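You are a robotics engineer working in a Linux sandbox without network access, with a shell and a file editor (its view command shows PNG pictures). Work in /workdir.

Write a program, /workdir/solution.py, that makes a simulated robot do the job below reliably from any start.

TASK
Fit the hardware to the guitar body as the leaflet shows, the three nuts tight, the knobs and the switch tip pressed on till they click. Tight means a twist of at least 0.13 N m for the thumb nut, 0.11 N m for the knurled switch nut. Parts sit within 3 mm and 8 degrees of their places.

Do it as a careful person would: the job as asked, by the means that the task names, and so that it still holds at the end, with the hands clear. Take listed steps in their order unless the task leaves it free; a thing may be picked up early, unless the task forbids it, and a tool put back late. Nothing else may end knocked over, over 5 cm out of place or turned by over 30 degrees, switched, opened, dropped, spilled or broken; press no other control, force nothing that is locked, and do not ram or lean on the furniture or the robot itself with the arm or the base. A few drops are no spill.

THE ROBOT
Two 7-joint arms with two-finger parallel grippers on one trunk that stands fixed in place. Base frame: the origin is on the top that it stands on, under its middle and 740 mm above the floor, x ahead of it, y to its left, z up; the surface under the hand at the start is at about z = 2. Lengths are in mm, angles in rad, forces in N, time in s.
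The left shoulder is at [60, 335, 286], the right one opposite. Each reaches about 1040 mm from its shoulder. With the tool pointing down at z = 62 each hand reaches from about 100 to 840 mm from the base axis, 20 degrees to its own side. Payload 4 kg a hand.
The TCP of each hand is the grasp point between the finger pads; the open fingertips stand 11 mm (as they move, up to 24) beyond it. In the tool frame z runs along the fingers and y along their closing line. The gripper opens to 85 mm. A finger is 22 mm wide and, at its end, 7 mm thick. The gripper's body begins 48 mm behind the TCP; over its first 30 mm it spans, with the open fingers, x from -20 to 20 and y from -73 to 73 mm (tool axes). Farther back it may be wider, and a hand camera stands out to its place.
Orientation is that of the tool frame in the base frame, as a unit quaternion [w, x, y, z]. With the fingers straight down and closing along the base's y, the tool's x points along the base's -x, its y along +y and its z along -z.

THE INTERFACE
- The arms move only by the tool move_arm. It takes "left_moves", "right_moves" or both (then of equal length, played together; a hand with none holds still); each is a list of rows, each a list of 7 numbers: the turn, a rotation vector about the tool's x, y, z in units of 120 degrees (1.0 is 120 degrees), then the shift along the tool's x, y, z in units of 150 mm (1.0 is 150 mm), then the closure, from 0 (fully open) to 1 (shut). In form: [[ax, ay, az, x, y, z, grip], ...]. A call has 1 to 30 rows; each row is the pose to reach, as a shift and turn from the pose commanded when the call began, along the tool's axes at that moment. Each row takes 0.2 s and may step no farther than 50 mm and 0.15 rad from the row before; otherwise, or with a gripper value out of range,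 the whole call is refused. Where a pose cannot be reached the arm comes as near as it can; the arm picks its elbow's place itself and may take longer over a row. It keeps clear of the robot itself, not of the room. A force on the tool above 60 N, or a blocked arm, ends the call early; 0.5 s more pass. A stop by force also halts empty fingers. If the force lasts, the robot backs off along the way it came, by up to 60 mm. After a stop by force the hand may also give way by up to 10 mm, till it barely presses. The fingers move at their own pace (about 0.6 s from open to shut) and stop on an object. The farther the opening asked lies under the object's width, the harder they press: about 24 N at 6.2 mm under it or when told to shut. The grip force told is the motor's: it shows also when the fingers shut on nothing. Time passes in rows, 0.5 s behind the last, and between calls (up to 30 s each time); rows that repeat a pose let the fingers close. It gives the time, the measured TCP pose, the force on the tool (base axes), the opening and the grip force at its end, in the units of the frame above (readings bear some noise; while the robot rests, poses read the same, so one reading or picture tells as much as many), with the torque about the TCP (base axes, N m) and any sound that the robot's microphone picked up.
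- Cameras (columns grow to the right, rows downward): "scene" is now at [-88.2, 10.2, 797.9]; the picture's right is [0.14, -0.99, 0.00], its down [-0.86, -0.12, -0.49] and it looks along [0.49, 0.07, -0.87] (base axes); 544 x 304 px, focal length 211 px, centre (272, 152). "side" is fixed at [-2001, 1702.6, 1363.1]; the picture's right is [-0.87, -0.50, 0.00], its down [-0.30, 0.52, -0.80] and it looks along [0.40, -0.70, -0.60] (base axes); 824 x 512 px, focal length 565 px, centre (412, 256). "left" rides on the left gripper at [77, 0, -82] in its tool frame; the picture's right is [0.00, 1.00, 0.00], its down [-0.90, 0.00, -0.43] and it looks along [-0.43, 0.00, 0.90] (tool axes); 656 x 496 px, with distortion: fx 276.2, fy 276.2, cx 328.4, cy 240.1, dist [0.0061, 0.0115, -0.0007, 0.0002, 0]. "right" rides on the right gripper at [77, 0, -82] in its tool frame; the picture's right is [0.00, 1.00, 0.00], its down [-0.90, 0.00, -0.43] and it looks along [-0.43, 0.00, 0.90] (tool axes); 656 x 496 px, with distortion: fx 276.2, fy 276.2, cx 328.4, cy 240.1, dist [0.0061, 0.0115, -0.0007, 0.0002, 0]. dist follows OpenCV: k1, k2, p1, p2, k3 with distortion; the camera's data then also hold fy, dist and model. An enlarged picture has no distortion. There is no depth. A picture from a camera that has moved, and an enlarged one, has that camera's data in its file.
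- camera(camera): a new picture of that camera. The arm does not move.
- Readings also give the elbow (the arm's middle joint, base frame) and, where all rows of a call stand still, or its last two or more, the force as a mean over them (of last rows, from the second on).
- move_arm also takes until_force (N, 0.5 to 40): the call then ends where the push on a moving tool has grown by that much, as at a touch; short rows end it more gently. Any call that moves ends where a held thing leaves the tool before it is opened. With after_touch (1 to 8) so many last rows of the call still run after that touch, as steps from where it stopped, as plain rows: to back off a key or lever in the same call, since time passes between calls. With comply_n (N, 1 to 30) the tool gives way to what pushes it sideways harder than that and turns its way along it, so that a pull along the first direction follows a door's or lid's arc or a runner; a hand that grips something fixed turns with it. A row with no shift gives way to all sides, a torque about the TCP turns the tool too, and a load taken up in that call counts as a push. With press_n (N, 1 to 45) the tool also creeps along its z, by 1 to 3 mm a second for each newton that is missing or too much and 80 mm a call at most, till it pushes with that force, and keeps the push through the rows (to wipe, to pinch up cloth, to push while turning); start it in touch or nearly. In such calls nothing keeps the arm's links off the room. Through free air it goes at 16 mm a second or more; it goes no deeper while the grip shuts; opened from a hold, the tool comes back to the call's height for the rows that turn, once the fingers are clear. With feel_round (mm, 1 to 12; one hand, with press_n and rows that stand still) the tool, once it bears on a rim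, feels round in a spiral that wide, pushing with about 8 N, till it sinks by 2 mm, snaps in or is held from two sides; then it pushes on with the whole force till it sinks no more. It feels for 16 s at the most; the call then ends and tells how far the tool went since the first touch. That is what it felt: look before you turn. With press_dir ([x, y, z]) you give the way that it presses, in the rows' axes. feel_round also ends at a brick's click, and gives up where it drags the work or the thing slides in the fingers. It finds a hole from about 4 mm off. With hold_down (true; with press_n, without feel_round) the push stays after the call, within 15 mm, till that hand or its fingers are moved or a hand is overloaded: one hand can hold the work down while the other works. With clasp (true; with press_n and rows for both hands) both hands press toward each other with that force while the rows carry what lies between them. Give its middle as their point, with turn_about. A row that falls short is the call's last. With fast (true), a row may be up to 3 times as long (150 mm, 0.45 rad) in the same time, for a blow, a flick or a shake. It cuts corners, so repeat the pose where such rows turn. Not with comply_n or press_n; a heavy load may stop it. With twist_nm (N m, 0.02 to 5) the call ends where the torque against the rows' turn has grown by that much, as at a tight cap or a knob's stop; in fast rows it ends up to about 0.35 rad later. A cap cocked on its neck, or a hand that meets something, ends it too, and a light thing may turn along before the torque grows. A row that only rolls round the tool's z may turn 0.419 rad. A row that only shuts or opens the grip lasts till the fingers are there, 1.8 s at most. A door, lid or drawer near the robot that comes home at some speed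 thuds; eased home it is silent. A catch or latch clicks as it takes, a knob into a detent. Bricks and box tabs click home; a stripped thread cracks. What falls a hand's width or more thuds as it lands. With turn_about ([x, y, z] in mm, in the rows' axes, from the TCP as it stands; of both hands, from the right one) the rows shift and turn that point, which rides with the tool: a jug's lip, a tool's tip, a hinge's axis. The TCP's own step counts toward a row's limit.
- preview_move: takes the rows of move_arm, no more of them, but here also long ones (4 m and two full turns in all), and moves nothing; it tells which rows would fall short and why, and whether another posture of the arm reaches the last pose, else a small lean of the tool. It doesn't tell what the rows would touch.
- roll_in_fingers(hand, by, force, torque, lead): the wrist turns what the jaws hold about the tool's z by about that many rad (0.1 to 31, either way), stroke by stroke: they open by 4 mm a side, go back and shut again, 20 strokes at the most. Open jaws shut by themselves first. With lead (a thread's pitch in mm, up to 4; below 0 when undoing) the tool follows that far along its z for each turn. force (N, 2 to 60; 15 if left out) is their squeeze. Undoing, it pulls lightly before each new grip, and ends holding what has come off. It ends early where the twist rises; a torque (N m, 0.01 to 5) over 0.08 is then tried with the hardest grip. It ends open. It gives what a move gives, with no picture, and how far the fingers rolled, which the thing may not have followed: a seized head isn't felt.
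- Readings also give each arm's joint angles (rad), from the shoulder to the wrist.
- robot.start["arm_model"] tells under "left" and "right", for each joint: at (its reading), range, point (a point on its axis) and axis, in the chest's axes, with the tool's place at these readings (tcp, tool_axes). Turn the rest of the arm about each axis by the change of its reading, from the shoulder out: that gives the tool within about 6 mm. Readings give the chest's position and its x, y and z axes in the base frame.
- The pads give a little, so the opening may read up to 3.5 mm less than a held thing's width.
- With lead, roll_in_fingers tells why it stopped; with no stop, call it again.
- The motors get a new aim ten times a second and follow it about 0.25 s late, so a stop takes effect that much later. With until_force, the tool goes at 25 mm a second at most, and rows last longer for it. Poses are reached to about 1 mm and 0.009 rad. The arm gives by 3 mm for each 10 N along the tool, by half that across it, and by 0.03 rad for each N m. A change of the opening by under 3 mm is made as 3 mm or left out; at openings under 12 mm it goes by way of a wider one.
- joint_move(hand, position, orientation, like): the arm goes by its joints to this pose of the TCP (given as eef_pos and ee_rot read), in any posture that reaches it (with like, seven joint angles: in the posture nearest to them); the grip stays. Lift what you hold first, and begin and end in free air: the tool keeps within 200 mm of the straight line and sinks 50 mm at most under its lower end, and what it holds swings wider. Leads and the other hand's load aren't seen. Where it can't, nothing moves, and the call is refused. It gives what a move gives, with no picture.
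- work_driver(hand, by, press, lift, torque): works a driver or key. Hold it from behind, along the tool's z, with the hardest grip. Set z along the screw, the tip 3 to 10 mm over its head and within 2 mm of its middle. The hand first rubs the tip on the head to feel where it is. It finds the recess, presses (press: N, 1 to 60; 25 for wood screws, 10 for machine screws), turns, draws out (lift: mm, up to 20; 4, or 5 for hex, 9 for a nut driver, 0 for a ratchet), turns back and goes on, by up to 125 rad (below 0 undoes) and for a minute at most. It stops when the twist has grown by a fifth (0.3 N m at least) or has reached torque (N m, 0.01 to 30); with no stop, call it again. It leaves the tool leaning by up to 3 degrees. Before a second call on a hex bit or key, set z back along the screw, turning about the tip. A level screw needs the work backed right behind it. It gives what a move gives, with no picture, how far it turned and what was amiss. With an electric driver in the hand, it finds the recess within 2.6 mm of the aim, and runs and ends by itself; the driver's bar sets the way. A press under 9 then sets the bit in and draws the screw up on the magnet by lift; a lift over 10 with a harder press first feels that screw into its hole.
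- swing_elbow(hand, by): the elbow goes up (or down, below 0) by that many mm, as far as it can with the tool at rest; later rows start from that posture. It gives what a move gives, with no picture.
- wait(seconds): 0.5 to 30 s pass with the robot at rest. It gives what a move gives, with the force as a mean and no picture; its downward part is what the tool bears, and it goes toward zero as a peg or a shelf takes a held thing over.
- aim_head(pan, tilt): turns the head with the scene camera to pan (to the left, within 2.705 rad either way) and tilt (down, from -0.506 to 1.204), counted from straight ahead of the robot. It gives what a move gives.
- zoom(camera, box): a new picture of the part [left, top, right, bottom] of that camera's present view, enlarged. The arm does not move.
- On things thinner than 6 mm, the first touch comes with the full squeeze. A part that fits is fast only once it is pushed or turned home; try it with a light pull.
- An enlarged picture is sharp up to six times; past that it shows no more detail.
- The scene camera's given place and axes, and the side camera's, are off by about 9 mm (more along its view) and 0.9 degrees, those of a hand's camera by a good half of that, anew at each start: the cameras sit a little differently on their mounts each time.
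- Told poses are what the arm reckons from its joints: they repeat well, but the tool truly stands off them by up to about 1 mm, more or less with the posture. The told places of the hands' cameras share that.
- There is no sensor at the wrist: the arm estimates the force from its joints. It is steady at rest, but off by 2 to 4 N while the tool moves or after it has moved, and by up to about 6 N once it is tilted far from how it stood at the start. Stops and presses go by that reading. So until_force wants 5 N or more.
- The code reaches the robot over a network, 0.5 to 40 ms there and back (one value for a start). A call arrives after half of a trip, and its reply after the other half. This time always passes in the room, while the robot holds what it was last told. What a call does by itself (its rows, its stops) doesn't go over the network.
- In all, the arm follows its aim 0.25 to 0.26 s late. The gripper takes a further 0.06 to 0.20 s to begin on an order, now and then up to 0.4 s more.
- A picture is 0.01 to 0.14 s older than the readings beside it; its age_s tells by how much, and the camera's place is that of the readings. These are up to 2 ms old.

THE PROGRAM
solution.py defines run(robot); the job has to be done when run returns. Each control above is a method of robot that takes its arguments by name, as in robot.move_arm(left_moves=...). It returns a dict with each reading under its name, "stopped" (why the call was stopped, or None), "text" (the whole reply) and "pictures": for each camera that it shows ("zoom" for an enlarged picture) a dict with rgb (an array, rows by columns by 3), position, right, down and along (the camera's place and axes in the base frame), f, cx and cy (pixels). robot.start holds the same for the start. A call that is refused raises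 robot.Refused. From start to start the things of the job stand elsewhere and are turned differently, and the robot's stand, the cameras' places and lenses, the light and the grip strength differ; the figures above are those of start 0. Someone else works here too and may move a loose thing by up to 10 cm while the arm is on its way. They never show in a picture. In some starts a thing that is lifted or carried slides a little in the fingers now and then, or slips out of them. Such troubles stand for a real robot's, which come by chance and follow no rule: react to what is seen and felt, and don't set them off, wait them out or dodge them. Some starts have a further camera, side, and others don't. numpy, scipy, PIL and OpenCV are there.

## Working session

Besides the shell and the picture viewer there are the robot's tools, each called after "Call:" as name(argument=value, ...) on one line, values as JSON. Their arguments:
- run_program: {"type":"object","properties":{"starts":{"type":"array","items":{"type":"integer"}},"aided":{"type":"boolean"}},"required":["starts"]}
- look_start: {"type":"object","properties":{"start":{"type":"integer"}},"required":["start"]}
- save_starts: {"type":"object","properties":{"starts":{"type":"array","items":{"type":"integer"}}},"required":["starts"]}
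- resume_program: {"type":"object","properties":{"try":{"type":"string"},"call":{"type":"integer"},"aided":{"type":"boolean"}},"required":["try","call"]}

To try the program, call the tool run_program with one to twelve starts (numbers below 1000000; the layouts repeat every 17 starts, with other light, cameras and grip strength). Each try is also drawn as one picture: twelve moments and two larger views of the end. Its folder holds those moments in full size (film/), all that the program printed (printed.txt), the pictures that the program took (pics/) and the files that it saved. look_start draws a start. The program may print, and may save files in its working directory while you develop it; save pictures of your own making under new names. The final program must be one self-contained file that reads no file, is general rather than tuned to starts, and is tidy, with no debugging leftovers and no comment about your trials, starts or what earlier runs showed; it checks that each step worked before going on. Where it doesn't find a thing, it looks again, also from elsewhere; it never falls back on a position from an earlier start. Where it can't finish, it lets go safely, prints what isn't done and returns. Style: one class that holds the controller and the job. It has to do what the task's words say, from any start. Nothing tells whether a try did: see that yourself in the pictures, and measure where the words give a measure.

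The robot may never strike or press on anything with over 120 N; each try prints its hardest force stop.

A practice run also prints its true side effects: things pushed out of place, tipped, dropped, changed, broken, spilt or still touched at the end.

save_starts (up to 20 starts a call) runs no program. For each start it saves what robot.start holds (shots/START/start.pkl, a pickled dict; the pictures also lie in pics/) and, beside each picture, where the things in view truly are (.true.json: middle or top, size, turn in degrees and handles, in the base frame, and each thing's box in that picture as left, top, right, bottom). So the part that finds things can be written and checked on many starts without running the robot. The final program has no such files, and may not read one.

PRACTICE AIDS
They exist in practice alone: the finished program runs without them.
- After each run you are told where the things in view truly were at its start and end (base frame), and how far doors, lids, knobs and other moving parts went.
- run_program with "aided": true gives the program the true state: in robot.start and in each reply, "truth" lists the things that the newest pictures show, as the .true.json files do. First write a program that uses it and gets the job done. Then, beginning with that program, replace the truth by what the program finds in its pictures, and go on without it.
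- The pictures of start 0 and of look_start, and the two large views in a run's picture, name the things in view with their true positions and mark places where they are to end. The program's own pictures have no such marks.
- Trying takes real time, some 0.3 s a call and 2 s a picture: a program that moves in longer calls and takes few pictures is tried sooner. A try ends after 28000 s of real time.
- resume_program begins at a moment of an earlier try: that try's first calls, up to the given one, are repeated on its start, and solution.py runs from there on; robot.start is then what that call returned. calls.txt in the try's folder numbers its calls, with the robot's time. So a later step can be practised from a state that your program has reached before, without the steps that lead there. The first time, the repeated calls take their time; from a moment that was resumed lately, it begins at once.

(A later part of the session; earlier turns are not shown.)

```bash
cd /workdir/dev; wc -l src/*.py; cat build.sh; cat src/10_head.py src/20_util.py src/26_parts.py src/30_init.py
```

```text
   55 src/10_head.py
   98 src/20_util.py
  105 src/24_shapes.py
  152 src/26_parts.py
  146 src/28_edges.py
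  100 src/29a_colours.py
  142 src/29b_pose.py
   28 src/30_init.py
  240 src/40_arm.py
   97 src/50_views.py
  177 src/60_bench.py
   86 src/70_plans.py
  200 src/80_job.py
 1626 total
#!/bin/bash
# usage: build.sh [extra dev files]
cd /workdir/dev; cat src/*.py > fitter.py; cat fitter.py "$@" > ../solution.py; mkdir -p /tmp/b; cd /tmp/b; cp /workdir/solution.py .; python3 -c "import solution"
"""Fits the hardware to the guitar body in the order of the leaflet.

Every part is found by its colour, measured by fitting its outline to
close-ups from the hand cameras, stood upright if need be, measured again in
the fingers, and set on its place. Lengths are in mm, angles in rad; poses are
4 x 4 matrices in the base frame.
"""
from contextlib import suppress
from itertools import product
from types import SimpleNamespace

import cv2
import numpy as np
from scipy import ndimage
from scipy.spatial import ConvexHull, cKDTree
from scipy.spatial.transform import Rotation

HANDS = ("left", "right")
UP = np.array([0.0, 0.0, 1.0])

# The arm, the gripper and the nominal place of the camera on it.
UPPER_ARM, FOREARM, WRIST_TO_TCP = 421.0, 314.0, 309.5
REACH, STEEPEST_ARM, PARKING_BEARING = (258.0, 715.0), 1.45, 1.25
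FULL_OPENING = 85.0
PAD_HALF_WIDTH, PAD_LENGTH, PAD_THICKNESS, RUBBER = 11.0, 37.5, 6.6, 1.55
TOOL_DOWN = np.diag([1.0, -1.0, -1.0])
CAMERA_MOUNT = np.array([[0.0, -0.90226, -0.43119, 77.0],
                         [1.0, 0.0, 0.0, 0.0],
                         [0.0, -0.43119, 0.90226, -81.5],
                         [0.0, 0.0, 0.0, 1.0]])
PAD_BOXES = ([108, 200, 548, 496], [120, 260, 310, 404], [346, 260, 536, 404], [230, 255, 426, 403])
HEAD_POLE = np.array([-20.0, 0.0, 0.0])

# The maps of the bench: their lower corner, their extent, and the cell of the colour maps.
MAP_CORNER, MAP_EXTENT, MAP_CELL = np.array([-300, -1400]), (1300, 2800), 2
MAP_SHAPE = (MAP_EXTENT[0] // MAP_CELL, MAP_EXTENT[1] // MAP_CELL)

# Distances along a line of sight at which it is tested, and the contrast per pixel of a faint edge.
SIGHT_STEPS = np.array([0.5, 1.2, 2.2, 3.6, 5.5, 8, 11, 15, 19, 24])
FAINT_EDGE = 0.018
PART_COLOURS = ("dark", "pale", "gold")

# Travel: the longest steps of a route in polar terms, and the lines of sight, in the tool frame, that clear the fingers.
ROUTE_STEP = np.array([0.06, 38.0, 38.0, 0.09, 0.09, 0.12])
SIGHT_LINES = np.array([[toward, aside, 1.0] for toward in (-0.03, -0.22, -0.42) for aside in (-0.3, 0.0, 0.3)])

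# Handling: the room kept under the fingers, their gaps beside a part (with what each costs), and the forces used.
FINGER_ROOM, HAND_ROOM = 0.8, 6.0
GRIP_GAPS, RELEASE_GAP = ((6.0, 0.0), (3.2, 1.2), (1.8, 3.0)), 3.5
TOUCH_FORCE, SEATING_FORCE, LIFTING_FORCE, CLICK_FORCE = 8.0, 10.0, 14.0, 32.0
ARM_GIVE = 0.3
THREAD_PITCH = 1.0
ATTEMPTS = 9


def turn(vector):
    """Rotation matrices from rotation vectors."""
    return Rotation.from_rotvec(vector).as_matrix()


def headings(count):
    """Rotations that divide a full turn about the vertical evenly."""
    return turn(np.arange(count)[:, None] * 2 * np.pi / count * UP)


def rotvec(matrix):
    return Rotation.from_matrix(matrix[..., :3, :3]).as_rotvec()


def frame(rotation=np.eye(3), origin=(0.0, 0.0, 0.0)):
    """Poses from rotations and origins; either may be a stack."""
    rotation, origin = np.asarray(rotation, float), np.asarray(origin, float)
    pose = np.zeros(np.broadcast_shapes(rotation.shape[:-2], origin.shape[:-1]) + (4, 4))
    pose[..., :3, :3], pose[..., :3, 3], pose[..., 3, 3] = rotation, origin, 1.0
    return pose


def shifted(pose, shift):
    return frame(pose[..., :3, :3], pose[..., :3, 3] + shift)


def carry(pose, points):
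    """Points given in the frame of a pose, in the frame that holds the pose."""
    return np.asarray(points, float) @ pose[:3, :3].T + pose[:3, 3]


def within(pose, points):
    """The reverse of carry."""
    return (np.asarray(points, float) - pose[:3, 3]) @ pose[:3, :3]


def unit(vector):
    return vector / (np.linalg.norm(vector, axis=-1, keepdims=True) + 1e-12)


def angle_between(one, other):
    return np.arctan2(np.linalg.norm(np.cross(one, other), axis=-1), np.sum(one * other, -1))


def swing(start, goal):
    """The rotation vector of the shortest turn from one direction to another."""
    return unit(np.cross(start, goal) + [1e-9, 0, 0]) * angle_between(start, goal)[..., None]


def wrap(angle):
    return (angle + np.pi) % (2 * np.pi) - np.pi


def ramp(values, low, high):
    return np.clip((values - low) / (high - low), 0, 1)


def grid(*axes):
    """All combinations of the values on the axes, one in each row."""
    return np.stack(np.meshgrid(*axes, indexing="ij"), -1).reshape(-1, len(axes)).astype(float)


def fingertip(opening):
    """How far the fingertips stand beyond the TCP at this opening."""
    return np.sqrt(57.5 ** 2 - (opening / 2 - 5.7) ** 2) - 32.7


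def finger_points(width, gap):
    """Points in the tool frame on fingers that close to a width from a gap on each side."""
    half, tip = width / 2 + gap, fingertip(width)
    pad = grid(np.linspace(-11, 11, 7), np.linspace(width / 2 + 1.5, half + PAD_THICKNESS, 4), tip - np.array([0, 6, 16]))
    back = grid([-7, 0, 7], [half + 10, half + 14], tip - np.array([7, 26]))
    knuckle = grid([-14, 0, 14], half + np.array([0, 10, 20, 30]), [tip - 40])
    finger = np.vstack([pad, back, knuckle])
    return np.vstack([finger, finger * [1, -1, 1]])


def hand_points(opening):
    """Points in the tool frame on the links of the fingers, the camera and the wrist."""
    link = grid([-19, 0, 19], np.array([0.3, 0.65, 1.0]) * (opening * 0.3 + 50), [-38, -62])
    camera = grid([68, 84, 101], [-17, 0, 17], [-84, -114])
    rear = grid([-57, -40], [-25, 0, 25], [-79, -118])
    module = grid([55, 82], [-47, -16, 16, 47], [-142, -168])
    angle, height = grid(np.arange(10) * np.pi / 5, [-95, -130, -170, -215, -260, -310, -350]).T
    wrist = np.c_[45 * np.cos(angle), 45 * np.sin(angle), height]
    return np.vstack([link, link * [1, -1, 1], camera, rear, module, wrist])


def tilt_of(poses):
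    """The angle by which tool poses lean from straight down."""
    return np.arccos(np.clip(-poses[..., 2, 2], -1, 1))


def way_out(poses):
    """The steepest way up that lies in the plane of the pads."""
    return unit(UP - poses[..., 2:3, 1] * poses[..., :3, 1])


def faces(axis, width, low, high):
    """Every way to grip a pair of faces that lie a width apart along an axis.

    Low and high are the corners of the patch midway between the faces that the pads should cover.
    The grips are poses of the tool in the part's frame, each with a cost for how poorly it holds.
    """
    closing, low, high = np.eye(3)[axis], np.array(low, float), np.array(high, float)
    patch = grid(*(np.linspace(start, end, 9 if end > start else 1) for start, end in zip(low, high)))
    span, tip = np.min((high - low)[high > low]), fingertip(width)
    along = -UP if axis < 2 else np.eye(3)[0]
    sign, angle, aside, depth = grid([1] if axis < 2 else [1, -1], np.radians(np.arange(-180, 180, 10)),
                                     [0, -4, 4, -7.5, 7.5], np.arange(-7, 14.1, 1.0 if span < 10 else 1.5)).T
    axes = turn(angle[:, None] * closing) @ np.stack(
        np.broadcast_arrays(sign[:, None] * np.cross(closing, along), sign[:, None] * closing, along), -1)
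    origins = (low + high) / 2 - aside[:, None] * axes[:, :, 0] - (tip - depth)[:, None] * axes[:, :, 2]
    x, _, z = np.moveaxis((patch - origins[:, None]) @ axes, -1, 0)
    share = ramp(np.minimum(PAD_HALF_WIDTH - np.abs(x), tip - z), -0.5, 1.5).mean(1)
    cost = 2 * (1 - share) + 0.7 * np.maximum(0, min(6, span) - share * span) + 0.06 * np.abs(aside)
    cost += 0.04 * np.abs(depth - span / 2 - 1.5)
    keep = share * span >= min(2.8, 0.8 * span)
    return SimpleNamespace(axis=axis, width=width, grips=frame(axes, origins)[keep], cost=cost[keep])


def kind(name, colour, count, size, lathes, marks=(), *, holds, lean):
    """A kind of part. Its frame lies in the middle of its underside, with y along its long side.

    Holds are the faces by which it is gripped; lean is the angle from which it still settles upright.
    """
    solid = shape(lathes, marks, spacing=0.9 + max(size) / 80)
    cell = 1.0 if max(size) < 40 else 2.0
    axes = [np.linspace(low + 0.15, low + side - 0.15, int(side / cell) + 1)
            for low, side in zip((-size[0] / 2, -size[1] / 2, 0), size)]
    cloud = grid(*axes)
    filled = inside(solid, cloud, 0).reshape([len(axis) for axis in axes])
    skin = cloud[(filled & ~ndimage.binary_erosion(filled)).ravel()]
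    is_round = size[0] == size[1]
    spins = frame(headings(24 if is_round else 2))
    return SimpleNamespace(name=name, colour=colour, count=count, size=np.array(size, float), solid=solid, skin=skin,
                           hull=skin[ConvexHull(skin).vertices], cell=cell, round=is_round, spins=spins,
                           middle=size[2] / 2 * UP, radius=max(size) / 2, holds=holds, lean=lean, sketches={})


def girth(width, low, high):
    return faces(1, width, (0, 0, low), (0, 0, high))


def ends(height, radius):
    return faces(2, height, (-radius, -radius, height / 2), (radius, radius, height / 2))


def flanks(width, height):
    return faces(0, width, (0, -8, 0), (0, 8, height))


STRINGS = np.arange(6) - 2.5
KNOB = [lathe([(3.2, 12), (3.2, 1), (4.2, 0), (10.9, 0), (10.9, 12.5), (10.5, 15.7), (7.2, 18)])]
KNOB_HOLDS = [girth(21.8, 0, 13), ends(18, 6)]
HUMBUCKER = kind("humbucker", "dark", 2, (38, 70, 26), [lathe([(1, 0), (1, 23.6)], (17.9, 33.9))],
                 [lathe([(2.5, 26)], at=at) for at in grid([-9.4, 9.4], 10 * STRINGS)],
                 holds=[flanks(38, 23.6), faces(1, 70, (-8, 0, 0), (8, 0, 23.6)), ends(26, 9)], lean=0.5)
PICKUP_RING = kind("pickup ring", "pale", 2, (47, 90, 8),
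                   [lathe([(3.1, 0), (3.1, 8)], (20.4, 41.9)), lathe([(0.2, 8), (0.2, 0)], (19.35, 35.35))],
                   holds=[flanks(47, 8), faces(0, 4, (21.5, -8, 0), (21.5, 8, 8)),
                          faces(1, 9.5, (-8, 40.2, 0), (8, 40.2, 8))], lean=0.5)
SWITCH_RING = kind("switch ring", "pale", 1, (34, 34, 2), [lathe([(6.7, 2), (6.7, 0), (17, 0), (17, 2)])],
                   holds=[girth(34, 0, 2)], lean=0.5)
POST = kind("bridge post", "pale", 2, (18, 18, 32),
            [lathe([(4, 0), (4, 16), (8.9, 16), (8.5, 21.6), (2, 21.6), (2, 31)])],
            holds=[girth(17.6, 16, 21.6), ends(32, 2)], lean=0.02)
TAILPIECE = kind("tailpiece", "pale", 1, (20, 102, 14),
                 [lathe([(7, 0), (7, 14)], (3, 44)), *(lathe([(3.4, 14), (3.4, 0)], at=(0, y)) for y in (-41, 41))],
                 [lathe([(0.1, 14.1)], (8, 0.65), (0, y)) for y in 10.4 * STRINGS],
                 holds=[flanks(20, 14), ends(14, 9)], lean=0.75)
BRIDGE = kind("bridge", "pale", 1, (14, 88, 15),
              [lathe([(5, 0), (5, 11)], (2, 39)), *(lathe([(2.4, 11), (2.4, 0)], at=(0, y)) for y in (-37, 37)),
               *(lathe([(0.4, 11), (0.4, 15)], (1.6, 3.6), (0, y)) for y in 10.4 * STRINGS)],
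              holds=[flanks(14, 11), faces(2, 15, (-2, -8, 7.5), (2, 8, 7.5))], lean=0.7)
SWITCH_NUT = kind("knurled switch nut", "pale", 1, (19, 19, 8),
                  [lathe([(6.1, 7.8), (6.1, 0.8), (6.9, 0), (9.4, 0.3), (9.2, 7.5)])],
                  holds=[girth(18.6, 0, 7.8), ends(8, 8)], lean=0.65)
THUMB_NUT = kind("thumb nut", "gold", 2, (18, 18, 12),
                 [lathe([(3.2, 9), (3.2, 0.7), (3.9, 0), (8.9, 0), (8.9, 9), (8.1, 10.6), (5.6, 12)])],
                 holds=[girth(17.8, 0, 9), ends(12, 5)], lean=0.55)
SWITCH_TIP = kind("switch tip", "gold", 1, (12, 12, 17),
                  [lathe([(2.3, 10), (2.3, 0.8), (3.1, 0), (5.7, 0), (5.7, 11.9), (5.1, 15), (2.3, 17)])],
                  holds=[girth(11.4, 0, 12), ends(17, 2)], lean=0.15)
CREAM_KNOB = kind("cream tone knob", "pale", 2, (22, 22, 18), KNOB, holds=KNOB_HOLDS, lean=0.35)
BLACK_KNOB = kind("black volume knob", "dark", 2, (22, 22, 18), KNOB, holds=KNOB_HOLDS, lean=0.35)
KINDS = (HUMBUCKER, PICKUP_RING, TAILPIECE, BRIDGE, SWITCH_RING, CREAM_KNOB, BLACK_KNOB, POST, SWITCH_NUT,
         THUMB_NUT, SWITCH_TIP)

# The body. Its frame lies on its top, in the middle of the rear cavity, with x toward the neck.
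BODY_HEIGHT = 45.0
BODY_OUTLINE = np.array([
    (-190, 0), (-188, -42), (-179, -84), (-165, -117), (-140, -137), (-107, -149), (-80, -151), (-44, -144),
    (7, -120), (49, -109), (85, -115), (118, -122), (160, -119), (185, -105), (191, -90), (184, -75), (160, -65),
    (159, -47), (173, -31), (173, 31), (169, 45), (179, 67), (214, 79), (224, 97), (213, 117), (172, 127),
    (127, 126), (76, 115), (34, 122), (-11, 144), (-74, 154), (-110, 149), (-146, 127), (-171, 96), (-187, 54)])
BODY_OUTLINE = np.c_[BODY_OUTLINE, np.zeros(len(BODY_OUTLINE))]
CAVITIES, BUSHINGS, STUDS, SWITCH = [(0, 0), (98, 0)], [(-44, -37), (-44, 37)], [(-90, -41), (-90, 41)], [(136, 92)]
OUTER_POTS, INNER_POTS = [(-74, -130), (-140, -108)], [(-42, -92), (-102, -86)]
SOCKETS = [(solid, frame(origin=[x, y, 0])) for solid, spots in (
    (shape([], [lathe([(0.2, 0)], (19.4, 35.4))], 2.0), CAVITIES),
    (shape([], [lathe([(4.1, 0)]), lathe([(6.5, 0)])]), BUSHINGS),
    (shape([lathe([(2.95, 1), (2.95, 21)])]), STUDS),
    (shape([lathe([(6, 0), (6, 8.4), (2, 8.4), (2, 25.5)])]), SWITCH),
    (shape([lathe([(3, 2), (3, 13.5)])]), OUTER_POTS + INNER_POTS)) for x, y in spots]


def places(kind, spots, seat, entry, drop=0.0, twist=0.0, clicks=False):
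    """Places on the body, with the heights of a part's underside when it is home and when it first meets the place.

    Drop is how far above home it may be let go; twist is the torque that a nut is tightened with.
    """
    return [SimpleNamespace(kind=kind, home=frame(origin=[x, y, seat]), depth=entry - seat, drop=drop, twist=twist,
                            clicks=clicks) for x, y in spots]


STEPS = [*places(HUMBUCKER, CAVITIES, -14, 0, drop=6),
         *places(PICKUP_RING, CAVITIES, 0, 8, drop=2.5),
         *places(SWITCH_RING, SWITCH, 0, 9, drop=5),
         *places(POST, BUSHINGS, -16, 0, drop=9),
         *places(TAILPIECE, [(-90, 0)], 0, 22, drop=5),
         *places(BRIDGE, [(-44, 0)], 6, 16, drop=4),
         *places(SWITCH_NUT, SWITCH, 2, 9, twist=0.17),
         *places(THUMB_NUT, STUDS, 14, 22, twist=0.19),
         *places(SWITCH_TIP, SWITCH, 16, 26, drop=3, clicks=True),
         *places(CREAM_KNOB, OUTER_POTS, 3, 14.5, drop=4, clicks=True),
         *places(BLACK_KNOB, INNER_POTS, 3, 14.5, drop=4, clicks=True)]

# The boards, and the leaflet with its frame in the middle of its front foot and x toward the wall.
BOARD_SIZE = np.array([300, 144, 18])
BOARD = shape([lathe([(1, 0), (1, BOARD_SIZE[2])], BOARD_SIZE[:2] / 2 - 1)], spacing=5)
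BOARD_CORNERS = np.array([(1, 1, 0), (-1, 1, 0), (-1, -1, 0), (1, -1, 0)]) * (BOARD_SIZE / 2 + 0.5)
PEG_SHOULDER, PEG_HEIGHT = 25.5, 36.0
LEAFLET_HALF_WIDTH, LEAFLET_HALF_DEPTH, LEAFLET_HEIGHT = 210, 95, 265
WALL_DISTANCE, WORK_HALF_WIDTH, CLUTTER_HEIGHT = 190, 505, 115


def pad_edges(opening):
    """The edges of the finger pads that a hand's camera sees, in the tool frame."""
    half, tip = opening / 2 + 0.1, fingertip(opening)
    near, far, rear = PAD_HALF_WIDTH - 0.3, -PAD_HALF_WIDTH - 0.3, tip - PAD_LENGTH
    lines = np.array([[(near, half + PAD_THICKNESS, rear + 1), (near, half + PAD_THICKNESS, tip - 4)],
                      [(near, half + RUBBER, rear), (near, half + RUBBER, tip - 4)],
                      [(near, half + RUBBER, rear), (near, half + PAD_THICKNESS - 0.5, rear)],
                      [(far, half, rear), (far, half, tip - 5)],
                      [(far + 5, half, tip), (near - 5, half, tip)]])
    lines = np.vstack([lines, lines * [1, -1, 1]])
    return dashes(lines[:, 0], lines[:, 1], 1.0)


class GuitarFitter:
    """The controller of the two arms and the job that they do.

    A step that goes wrong raises RuntimeError, and is then begun again from what the cameras show.
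    """

    def __init__(self, robot):
        self.robot = robot
        self.state = robot.start
        self.random = np.random.default_rng(0)
        chest = np.array(robot.start["chest position"])
        axes = {hand: np.array(robot.start["arm_model"][hand]["point"]) for hand in HANDS}
        self.shoulder = {hand: chest + [*axes[hand][0, :2], axes[hand][1, 2]] for hand in HANDS}
        self.bias = {hand: np.zeros(3) for hand in HANDS}
        self.aim = {hand: self.reading(hand) for hand in HANDS}
        self.mount = dict.fromkeys(HANDS, CAMERA_MOUNT)
        self.closure = dict.fromkeys(HANDS, 0.0)
        self.held = dict.fromkeys(HANDS)
        self.parked = dict.fromkeys(HANDS, False)

        self.places = map_places()
        self.body = self.leaflet = self.last_seen = self.placed = None
        self.boards, self.loose, self.done, self.bumps = [], [], [], []
        self.work_area = self.marked = np.zeros(MAP_SHAPE, bool)
        self.clutter = np.select([self.places[..., 0] > 720, self.places[..., 0] > 450], [2000, 280], 120)
        self.setbacks = 0
        self.draw_heights()
```

```bash
cd /workdir/dev; cat src/40_arm.py src/50_views.py
```

```text
    # ------------------------------------------------------------------ arms

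    def reading(self, hand):
        """The pose of the tool, as last read."""
        w, x, y, z = self.state[hand + "_ee_rot"]
        rotation = Rotation.from_quat([x, y, z, w]).as_matrix()
        return frame(rotation, np.array(self.state[hand + "_eef_pos"]) + self.bias[hand])

    def opening(self, hand):
        return self.state[hand + "_grip_width"]

    def rows(self, hand, poses):
        """The argument by which the robot is told a series of poses."""
        steps = np.linalg.inv(self.aim[hand]) @ np.array(poses)
        rows = np.c_[rotvec(steps) / np.radians(120), steps[:, :3, 3] / 150, np.full(len(steps), self.closure[hand])]
        return {hand + "_moves": rows.tolist()}

    def play(self, hand, poses, opening=None, **options):
        """Runs the tool through the poses; tells whether nothing stopped it."""
        if opening is not None:
            self.closure[hand] = float(np.clip(1 - opening / FULL_OPENING, 0, 1))
        for first in range(0, len(poses), 30):
            chunk = poses[first:first + 30]
            self.state = self.robot.move_arm(**self.rows(hand, chunk), **options)
            self.aim[hand] = self.reading(hand) if self.state["stopped"] else chunk[-1]
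            self.check_hold(hand)
            if self.state["stopped"]:
                return False
        return True

    def check_hold(self, hand):
        part = self.held[hand]
        if part and self.opening(hand) < max(part.width - 5, 1):
            self.last_seen = self.reading(hand)[:3, 3]
            self.let_go(hand, part.width + 2 * RELEASE_GAP)
            raise RuntimeError("it slipped out of the fingers")

    def line(self, hand, goal, opening=None, step=20.0, rest=0, **options):
        """Moves the tool straight to a pose and lets it rest there for some rows."""
        poses = self.steps([self.aim[hand], goal], step) + [goal] * rest
        return self.play(hand, poses, opening, **options)

    def set_fingers(self, hand, opening):
        self.play(hand, [self.aim[hand]] * 2, opening)

    def settle(self, hand):
        """Lets the arm come to rest in free air, where its pose equals its aim."""
        self.state = self.robot.wait(seconds=1.2)
        self.aim[hand] = self.reading(hand)

    @staticmethod
    def steps(corners, step, angle=0.13):
        """Poses along straight lines through the corners, short enough for rows."""
        poses = []
        for start, goal in zip(corners, corners[1:]):
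            shift = goal[:3, 3] - start[:3, 3]
            spin = rotvec(goal[:3, :3] @ start[:3, :3].T)
            count = int(np.ceil(max(np.linalg.norm(shift) / step, np.linalg.norm(spin) / angle, 1e-3)))
            share = np.arange(1, count + 1)[:, None] / count
            poses += list(frame(turn(share * spin) @ start[:3, :3], start[:3, 3] + share * shift))
        return poses

    def wrist(self, hand, poses):
        """The wrist's place, counted from the shoulder."""
        return poses[..., :3, 3] - WRIST_TO_TCP * poses[..., :3, 2] - self.shoulder[hand]

    def posture(self, hand, poses):
        """With the elbow up: the wrist's distance from the shoulder, and the angle at which the upper arm rises."""
        wrist = self.wrist(hand, poses)
        span = np.linalg.norm(wrist, axis=-1)
        cosine = (UPPER_ARM ** 2 + span ** 2 - FOREARM ** 2) / (2 * UPPER_ARM * span)
        return span, np.arcsin(wrist[..., 2] / span) + np.arccos(np.clip(cosine, -1, 1))

    def strain(self, hand, poses):
        """How awkward tool poses are for an arm; inf if out of reach."""
        wrist, (span, rise) = self.wrist(hand, poses), self.posture(hand, poses)
        outward = unit(wrist * [1, 1, 0])
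        forearm = unit(wrist - UPPER_ARM * (np.cos(rise)[..., None] * outward + np.sin(rise)[..., None] * UP))
        side = np.cross(UP, outward)
        along, aside, under = (np.sum(poses[..., :3, 2] * axis, -1)
                               for axis in (forearm, side, np.cross(side, forearm)))
        bend = np.arccos(np.clip(along, -1, 1))
        twist = np.arctan(aside / np.where(np.abs(under) < 1e-6, 1e-6, under))
        hinge = np.cos(twist)[..., None] * side - np.sin(twist)[..., None] * np.cross(side, forearm)
        roll = np.abs(np.arctan2(np.sum(poses[..., :3, 0] * hinge, -1), -np.sum(poses[..., :3, 1] * hinge, -1)))
        bearing = np.abs(np.arctan2(wrist[..., 1], wrist[..., 0]))
        cost = (np.maximum(0, 330 - span) / 50) ** 2 + (np.maximum(0, span - 640) / 50) ** 2
        cost += 0.1 * roll + (np.maximum(0, roll - 2.2) / 0.5) ** 2 + (np.maximum(0, bend - 1.6) / 0.3) ** 2
        cost += twist ** 2 + (np.maximum(0, 0.4 - bend) / 0.25) ** 2 + (np.maximum(0, bearing - 1.5) / 0.4) ** 2
        cost += (np.maximum(0, rise - 1.3) / 0.15) ** 2
        feasible = (span > REACH[0]) & (span < REACH[1]) & (rise < STEEPEST_ARM) & (bend < 1.95) & (roll < 3.0)
        return np.where(feasible & (bearing < 2.2), cost, np.inf)

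    def polar(self, hand, pose):
        """A pose as bearing and radius of the wrist, height of the TCP, lean and roll."""
        wrist = self.wrist(hand, pose)
        bearing = np.arctan2(wrist[1], wrist[0])
        axes = turn(-bearing * UP) @ pose[:3, :3]
        lean = swing(-UP, axes[:, 2])
        across = turn(-lean) @ axes[:, 0]
        return np.array([bearing, np.hypot(*wrist[:2]), pose[2, 3], *lean[:2], np.arctan2(across[1], across[0])])

    def from_polar(self, hand, polar):
        """The reverse of polar; the tool leans about its TCP where the wrist would be out of reach."""
        bearing, radius, height, *lean, roll = polar
        axes = turn(bearing * UP) @ turn([*lean, 0]) @ turn(roll * UP) @ TOOL_DOWN
        outward = np.array([np.cos(bearing), np.sin(bearing), 0])
        place = self.shoulder[hand] + radius * outward + WRIST_TO_TCP * axes[:, 2]
        extra = np.array(sorted(np.arange(-0.6, 0.61, 0.02), key=abs))
        poses = frame(turn(extra[:, None] * np.cross(UP, outward)) @ axes, [*place[:2], height])
        span, rise = self.posture(hand, poses)
        return poses[np.argmin(np.abs(span - np.clip(span, REACH[0] - 4, REACH[1] + 4))
                               + 100 * np.maximum(0, rise - STEEPEST_ARM - 0.02))]

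    def route(self, hand, goal):
        """Rows that take the tool up, round the shoulder above all things, and down to the goal."""
        start, end = self.polar(hand, self.aim[hand]), self.polar(hand, goal)
        wound = self.state[hand + "_joint angles"][6] * (-1 if hand == "left" else 1)
        start[5] = wound + wrap(start[5] - wound)
        legs = [[self.aim[hand], goal]] if np.abs((end - start) / [0.3, 120, 150, 0.3, 0.3, 1]).max() < 1 else []
        for level in (0, 130, 170, 220, 280, 350):
            corners = [start, start.copy(), end.copy(), end]
            for corner in corners[1:3]:
                corner[2] = max(corner[2], level)
            legs.append([self.aim[hand]] + [
                self.from_polar(hand, a + (b - a) * share) for a, b in zip(corners, corners[1:])
                for share in np.linspace(0, 1, 1 + int(np.ceil(np.abs((b - a) / ROUTE_STEP).max())))[1:]] + [goal])
        routes, shortfalls = [self.steps(leg, 40.0) for leg in legs], []
        for poses in routes:
            path = np.array([self.aim[hand], *self.steps([self.aim[hand]] + poses, 10.0)])
            room = self.headroom(hand, path)
            needed = np.minimum(*(room[tip] - 1 + 0.3 * np.linalg.norm(path[:, :3, 3] - path[tip, :3, 3], axis=1)
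                                  for tip in (0, -1)))
            shortfalls.append((np.minimum(needed, 20) - room).max())
            if shortfalls[-1] <= 0:
                break
        return routes[int(np.argmin(shortfalls))]

    def passable(self, hand, poses):
        """Asks the robot whether the arm can follow a route."""
        some = poses[::-int(np.ceil(len(poses) / 30))][::-1]
        return "fall short" not in self.robot.preview_move(**self.rows(hand, some))["text"]

    def swivel(self, hand):
        """How far the elbow has wandered from its place above the forearm."""
        return abs(self.state[hand + "_joint angles"][2])

    def arrived(self, hand, goal):
        miss = np.linalg.inv(goal) @ self.reading(hand)
        return np.linalg.norm(miss[:3, 3]) < 3 and np.linalg.norm(rotvec(miss)) < 0.025

    def fly(self, hand, goal, opening=None):
        """Tries to take the tool through free air to a pose, with the other hand out of the way."""
        other = HANDS[1 - HANDS.index(hand)]
        if not self.parked[other]:
            self.park(other)
        poses = self.route(hand, goal)
        if (self.swivel(hand) > 1 and len(poses) > 6 and not self.held[hand]) or not self.passable(hand, poses):
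            self.unwind(hand, np.clip(self.polar(hand, goal)[0], -PARKING_BEARING, PARKING_BEARING))
            self.parked[hand], poses = False, self.route(hand, goal)
            if not self.passable(hand, poses):
                return False
        self.parked[hand] = False
        for _ in range(2):
            self.follow(hand, poses + [goal] * 4, opening)
            if self.arrived(hand, goal):
                return True
            self.settle(hand)
            poses = self.route(hand, goal)
        return False

    def follow(self, hand, poses, opening=None):
        if not self.play(hand, poses, opening):
            self.bumps.append(carry(self.aim[hand], finger_points(self.opening(hand), 0)))
            self.line(hand, shifted(self.aim[hand], 40 * UP))
            self.draw_heights()
            raise RuntimeError("the hand met something on its way")

    def travel(self, hand, goal, opening=None):
        if not self.fly(hand, goal, opening):
            raise RuntimeError("the arm cannot get there")

    def unwind(self, hand, bearing):
        """Takes the hand high up at a bearing from its shoulder, and the arm into its plain posture."""
        pose = self.from_polar(hand, [bearing, 460, 340, 0, 0, 0])
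        self.follow(hand, self.route(hand, pose) + [pose] * 3)
        if self.swivel(hand) > 0.35 or not self.arrived(hand, pose):
            x, y, z, w = Rotation.from_matrix(pose[:3, :3]).as_quat()
            with suppress(self.robot.Refused):
                self.robot.joint_move(hand=hand, position=pose[:3, 3].tolist(), orientation=[w, x, y, z],
                                      like=[-bearing, 0.38, 0, 1.25, 0, 1.5, 0])
            self.settle(hand)
            self.check_hold(hand)

    def park(self, hand):
        """Takes a hand out to its own side, clear of the other one."""
        self.unwind(hand, PARKING_BEARING if hand == "left" else -PARKING_BEARING)
        self.parked[hand] = True

    # ------------------------------------------------------------- obstacles

    def draw_heights(self, without=None):
        """Draws the height maps of all things but one: a tight one for the fingers, a wide one for the rest."""
        heights = np.kron(self.clutter.astype(np.float32), np.ones((MAP_CELL, MAP_CELL), np.float32))
        for centre in (*self.shoulder.values(), HEAD_POLE):
            cv2.circle(heights, tuple(int(index) for index in cells(centre)[::-1]), 60, 330, -1)
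        for board in self.boards:
            top = area(carry(board, BOARD_CORNERS))
            heights[top] = np.maximum(heights[top], BOARD_SIZE[2])
        things = [carry(part.pose, part.kind.skin) for part in self.loose if part is not without] + self.bumps
        if self.body is not None:
            heights[area(carry(self.body, BODY_OUTLINE * 1.01))] = self.body[2, 3]
            things += [carry(self.body @ step.home, step.kind.skin) for step in self.done]
            things += [carry(self.body @ place, solid.rims[0]) for solid, place in SOCKETS]
        for points in things:
            np.maximum.at(heights, cells(points), points[:, 2].astype(np.float32))
        self.tight, self.wide = (cv2.dilate(heights, np.ones((side, side), np.uint8)) for side in (3, 17))

    @staticmethod
    def height_over(heights, poses, points):
        """The least height of some points of the tool over a height map, for each of its poses."""
        room = np.empty(len(poses))
        for first in range(0, len(poses), 500):
            chunk = poses[first:first + 500].astype(np.float32)
            placed = np.swapaxes(chunk[:, :3, :3] @ points.T.astype(np.float32) + chunk[:, :3, 3:], 1, 2)
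            room[first:first + 500] = (placed[..., 2] - heights[cells(placed)]).min(1)
        return room

    def clearance(self, poses, width, gap):
        """By how much the hand could sink from these poses, its fingers a gap from a part of that width."""
        return np.minimum(self.height_over(self.tight, poses, finger_points(width, gap)) - FINGER_ROOM,
                          self.height_over(self.wide, poses, hand_points(width + 2 * gap)) - HAND_ROOM)

    def headroom(self, hand, poses):
        """The height by which the hand and what it holds clear all things, with room to the sides."""
        part = self.held[hand]
        points = [finger_points(self.opening(hand), 0), hand_points(self.opening(hand))]
        points += [within(part.grip, part.kind.skin[::12])] if part else [finger_points(20, 0)]
        return self.height_over(self.wide, poses, np.vstack(points))

    # --------------------------------------------------------------- cameras

    def picture(self, hand, box):
        """An enlarged picture of a box in a hand camera's view; the arm is at rest in free air."""
        view = view_of(self.robot.zoom(camera=hand, box=[float(edge) for edge in box])["pictures"]["zoom"])
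        self.aim[hand] = view.tool = view.eye @ np.linalg.inv(CAMERA_MOUNT)
        self.bias[hand] = view.tool[:3, 3] - self.state[hand + "_eef_pos"]
        view.eye, view.hand, view.opening = view.tool @ self.mount[hand], hand, self.opening(hand)
        return view

    def look(self, hand, point, radius):
        """A picture from where the hand stands, just wide enough for a ball round the point."""
        lens = self.robot.start["pictures"][hand]
        height, width = lens["rgb"].shape[:2]
        x, y, depth = within(self.reading(hand) @ self.mount[hand], point)
        half = np.clip(lens["f"] * radius * np.sqrt(x * x + y * y + depth * depth) / depth ** 2,
                       height / 12, height / 2.1) * np.array([width / height, 1])
        middle = np.clip(lens["f"] * np.array([x, y]) / depth + [lens["cx"], lens["cy"]], half, [width, height] - half)
        return self.picture(hand, [*(middle - half), *(middle + half)])

    def calibrate(self, hand):
        """Finds how a camera sits on its hand, from its pictures of the finger pads."""
        def edges(view, _):
            return pad_edges(view.opening)

        side, fits = 1 if hand == "left" else -1, []
        for bearing, lean in ((0.2, -0.5), (0.7, -0.3), (-0.5, -0.1)):
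            self.travel(hand, self.from_polar(hand, [side * bearing, 400, 330, 0, lean, 0]), FULL_OPENING)
            views = [self.picture(hand, box) for box in PAD_BOXES[:-1]]
            self.play(hand, [self.aim[hand]] * 8, 30)
            views.append(self.picture(hand, PAD_BOXES[-1]))
            for view in views:
                view.eye = CAMERA_MOUNT
            across = np.arange(-13, 13.1, 0.7)
            poses = search(views, frame(origin=np.arange(-15, 15.1, 1.5)[:, None] * CAMERA_MOUNT[:3, 2]),
                           grid(across, across, [0]) @ CAMERA_MOUNT[:3, :3].T, edges, np.zeros(3), 1.0)
            for pose in poses[:2]:
                pose = fit(views, pose, edges, np.zeros(3), [9, 9, 9, 0.012, 0.012, 0.012],
                           [1.5, 1, 0.7, 0.5, 0.35, 0.25, 0.2, 0.15])
                fits.append((np.divide(*edge_support(views, pose, edges, 0.15)), pose))
            share, pose = max(fits, key=lambda pair: pair[0])
            if share > 0.62:
                break
        self.mount[hand] = np.linalg.inv(pose) @ CAMERA_MOUNT
        self.set_fingers(hand, FULL_OPENING)

    def viewpoint(self, hand, point, distance, wish, taken):
        """The cost and the pose of the tool for seeing a point from near a direction, and from none taken before."""
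        outward = unit((point - self.shoulder[hand]) * [1, 1, 0])
        roll, lean, sway = grid(np.arange(18) * np.pi / 9, np.arange(-0.6, 0.91, 0.15), [-0.3, 0, 0.3]).T
        tilt = -lean[:, None] * np.cross(UP, outward) + sway[:, None] * outward
        axes = np.array([self.aim[hand][:3, :3], *(turn(tilt) @ turn(roll[:, None] * UP) @ TOOL_DOWN)])
        lines = unit(SIGHT_LINES[:3] if self.held[hand] else SIGHT_LINES)
        attitude, line, spare = grid(range(len(axes)), range(len(lines)), [0, 50, 120]).astype(int).T
        effort = np.linalg.norm(rotvec(axes @ axes[0].T), axis=1)[attitude]
        directions = -(axes[attitude] @ lines[line, :, None])[..., 0]
        eyes = point + (distance + spare)[:, None] * directions
        poses = frame(axes[attitude], eyes - axes[attitude] @ CAMERA_MOUNT[:3, 3])
        cost = self.strain(hand, poses) + 8 * angle_between(directions, unit(wish)) ** 2 + spare / 50
        cost += tilt_of(poses) ** 2 + (1.5 if self.held[hand] else 0.5) * effort
        cost += 0.3 * self.setbacks * self.random.random(len(axes))[attitude]
        for direction in taken:
            cost += 40 * np.maximum(0, 0.55 - angle_between(directions, direction)) ** 2
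        order = np.argsort(cost)[:np.isfinite(cost).sum()]
        for first in range(0, len(order), 300):
            some = order[first:first + 300]
            sight = point + 12 * UP + np.arange(30, distance, 10)[:, None, None] * directions[some]
            some = some[(sight[..., 2] > self.wide[cells(sight)]).all(0) | (first > 2000)]
            some = some[self.headroom(hand, poses[some]) > 18]
            if len(some):
                return cost[some[0]], poses[some[0]]
        return np.inf, None

    def views_of(self, point, radius, distance, wishes, hands=HANDS):
        """Pictures of a ball round the point, one from near each direction, by the hand that is better placed."""
        if len(hands) > 1:
            hands = sorted(hands, key=lambda hand: self.viewpoint(hand, point, distance, np.mean(wishes, 0), [])[0]
                           + 0.7 * self.parked[hand])
        views, taken = [], []
        for hand, _ in product(hands, range(len(wishes) + 2)):
            pose = self.viewpoint(hand, point, distance, wishes[len(views)], taken)[1]
            if pose is not None:
                taken.append(unit((pose @ CAMERA_MOUNT)[:3, 3] - point))
                if self.fly(hand, pose, None if self.held[hand] else FULL_OPENING):
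                    views.append(self.look(hand, point, radius))
            if len(views) == len(wishes):
                break
        return views

    def stereo(self, point, radius, hands=HANDS):
        """Two close-ups of a ball round the point."""
        aside = self.aim[hands[0]][:3, 1] if self.held[hands[0]] else np.array([0.0, 1.0, 0.0])
        views = self.views_of(point, radius, 185, [UP + 0.3 * aside, UP - 0.3 * aside], hands)
        if len(views) < 2:
            raise RuntimeError("no hand can look at the place")
        return views
```

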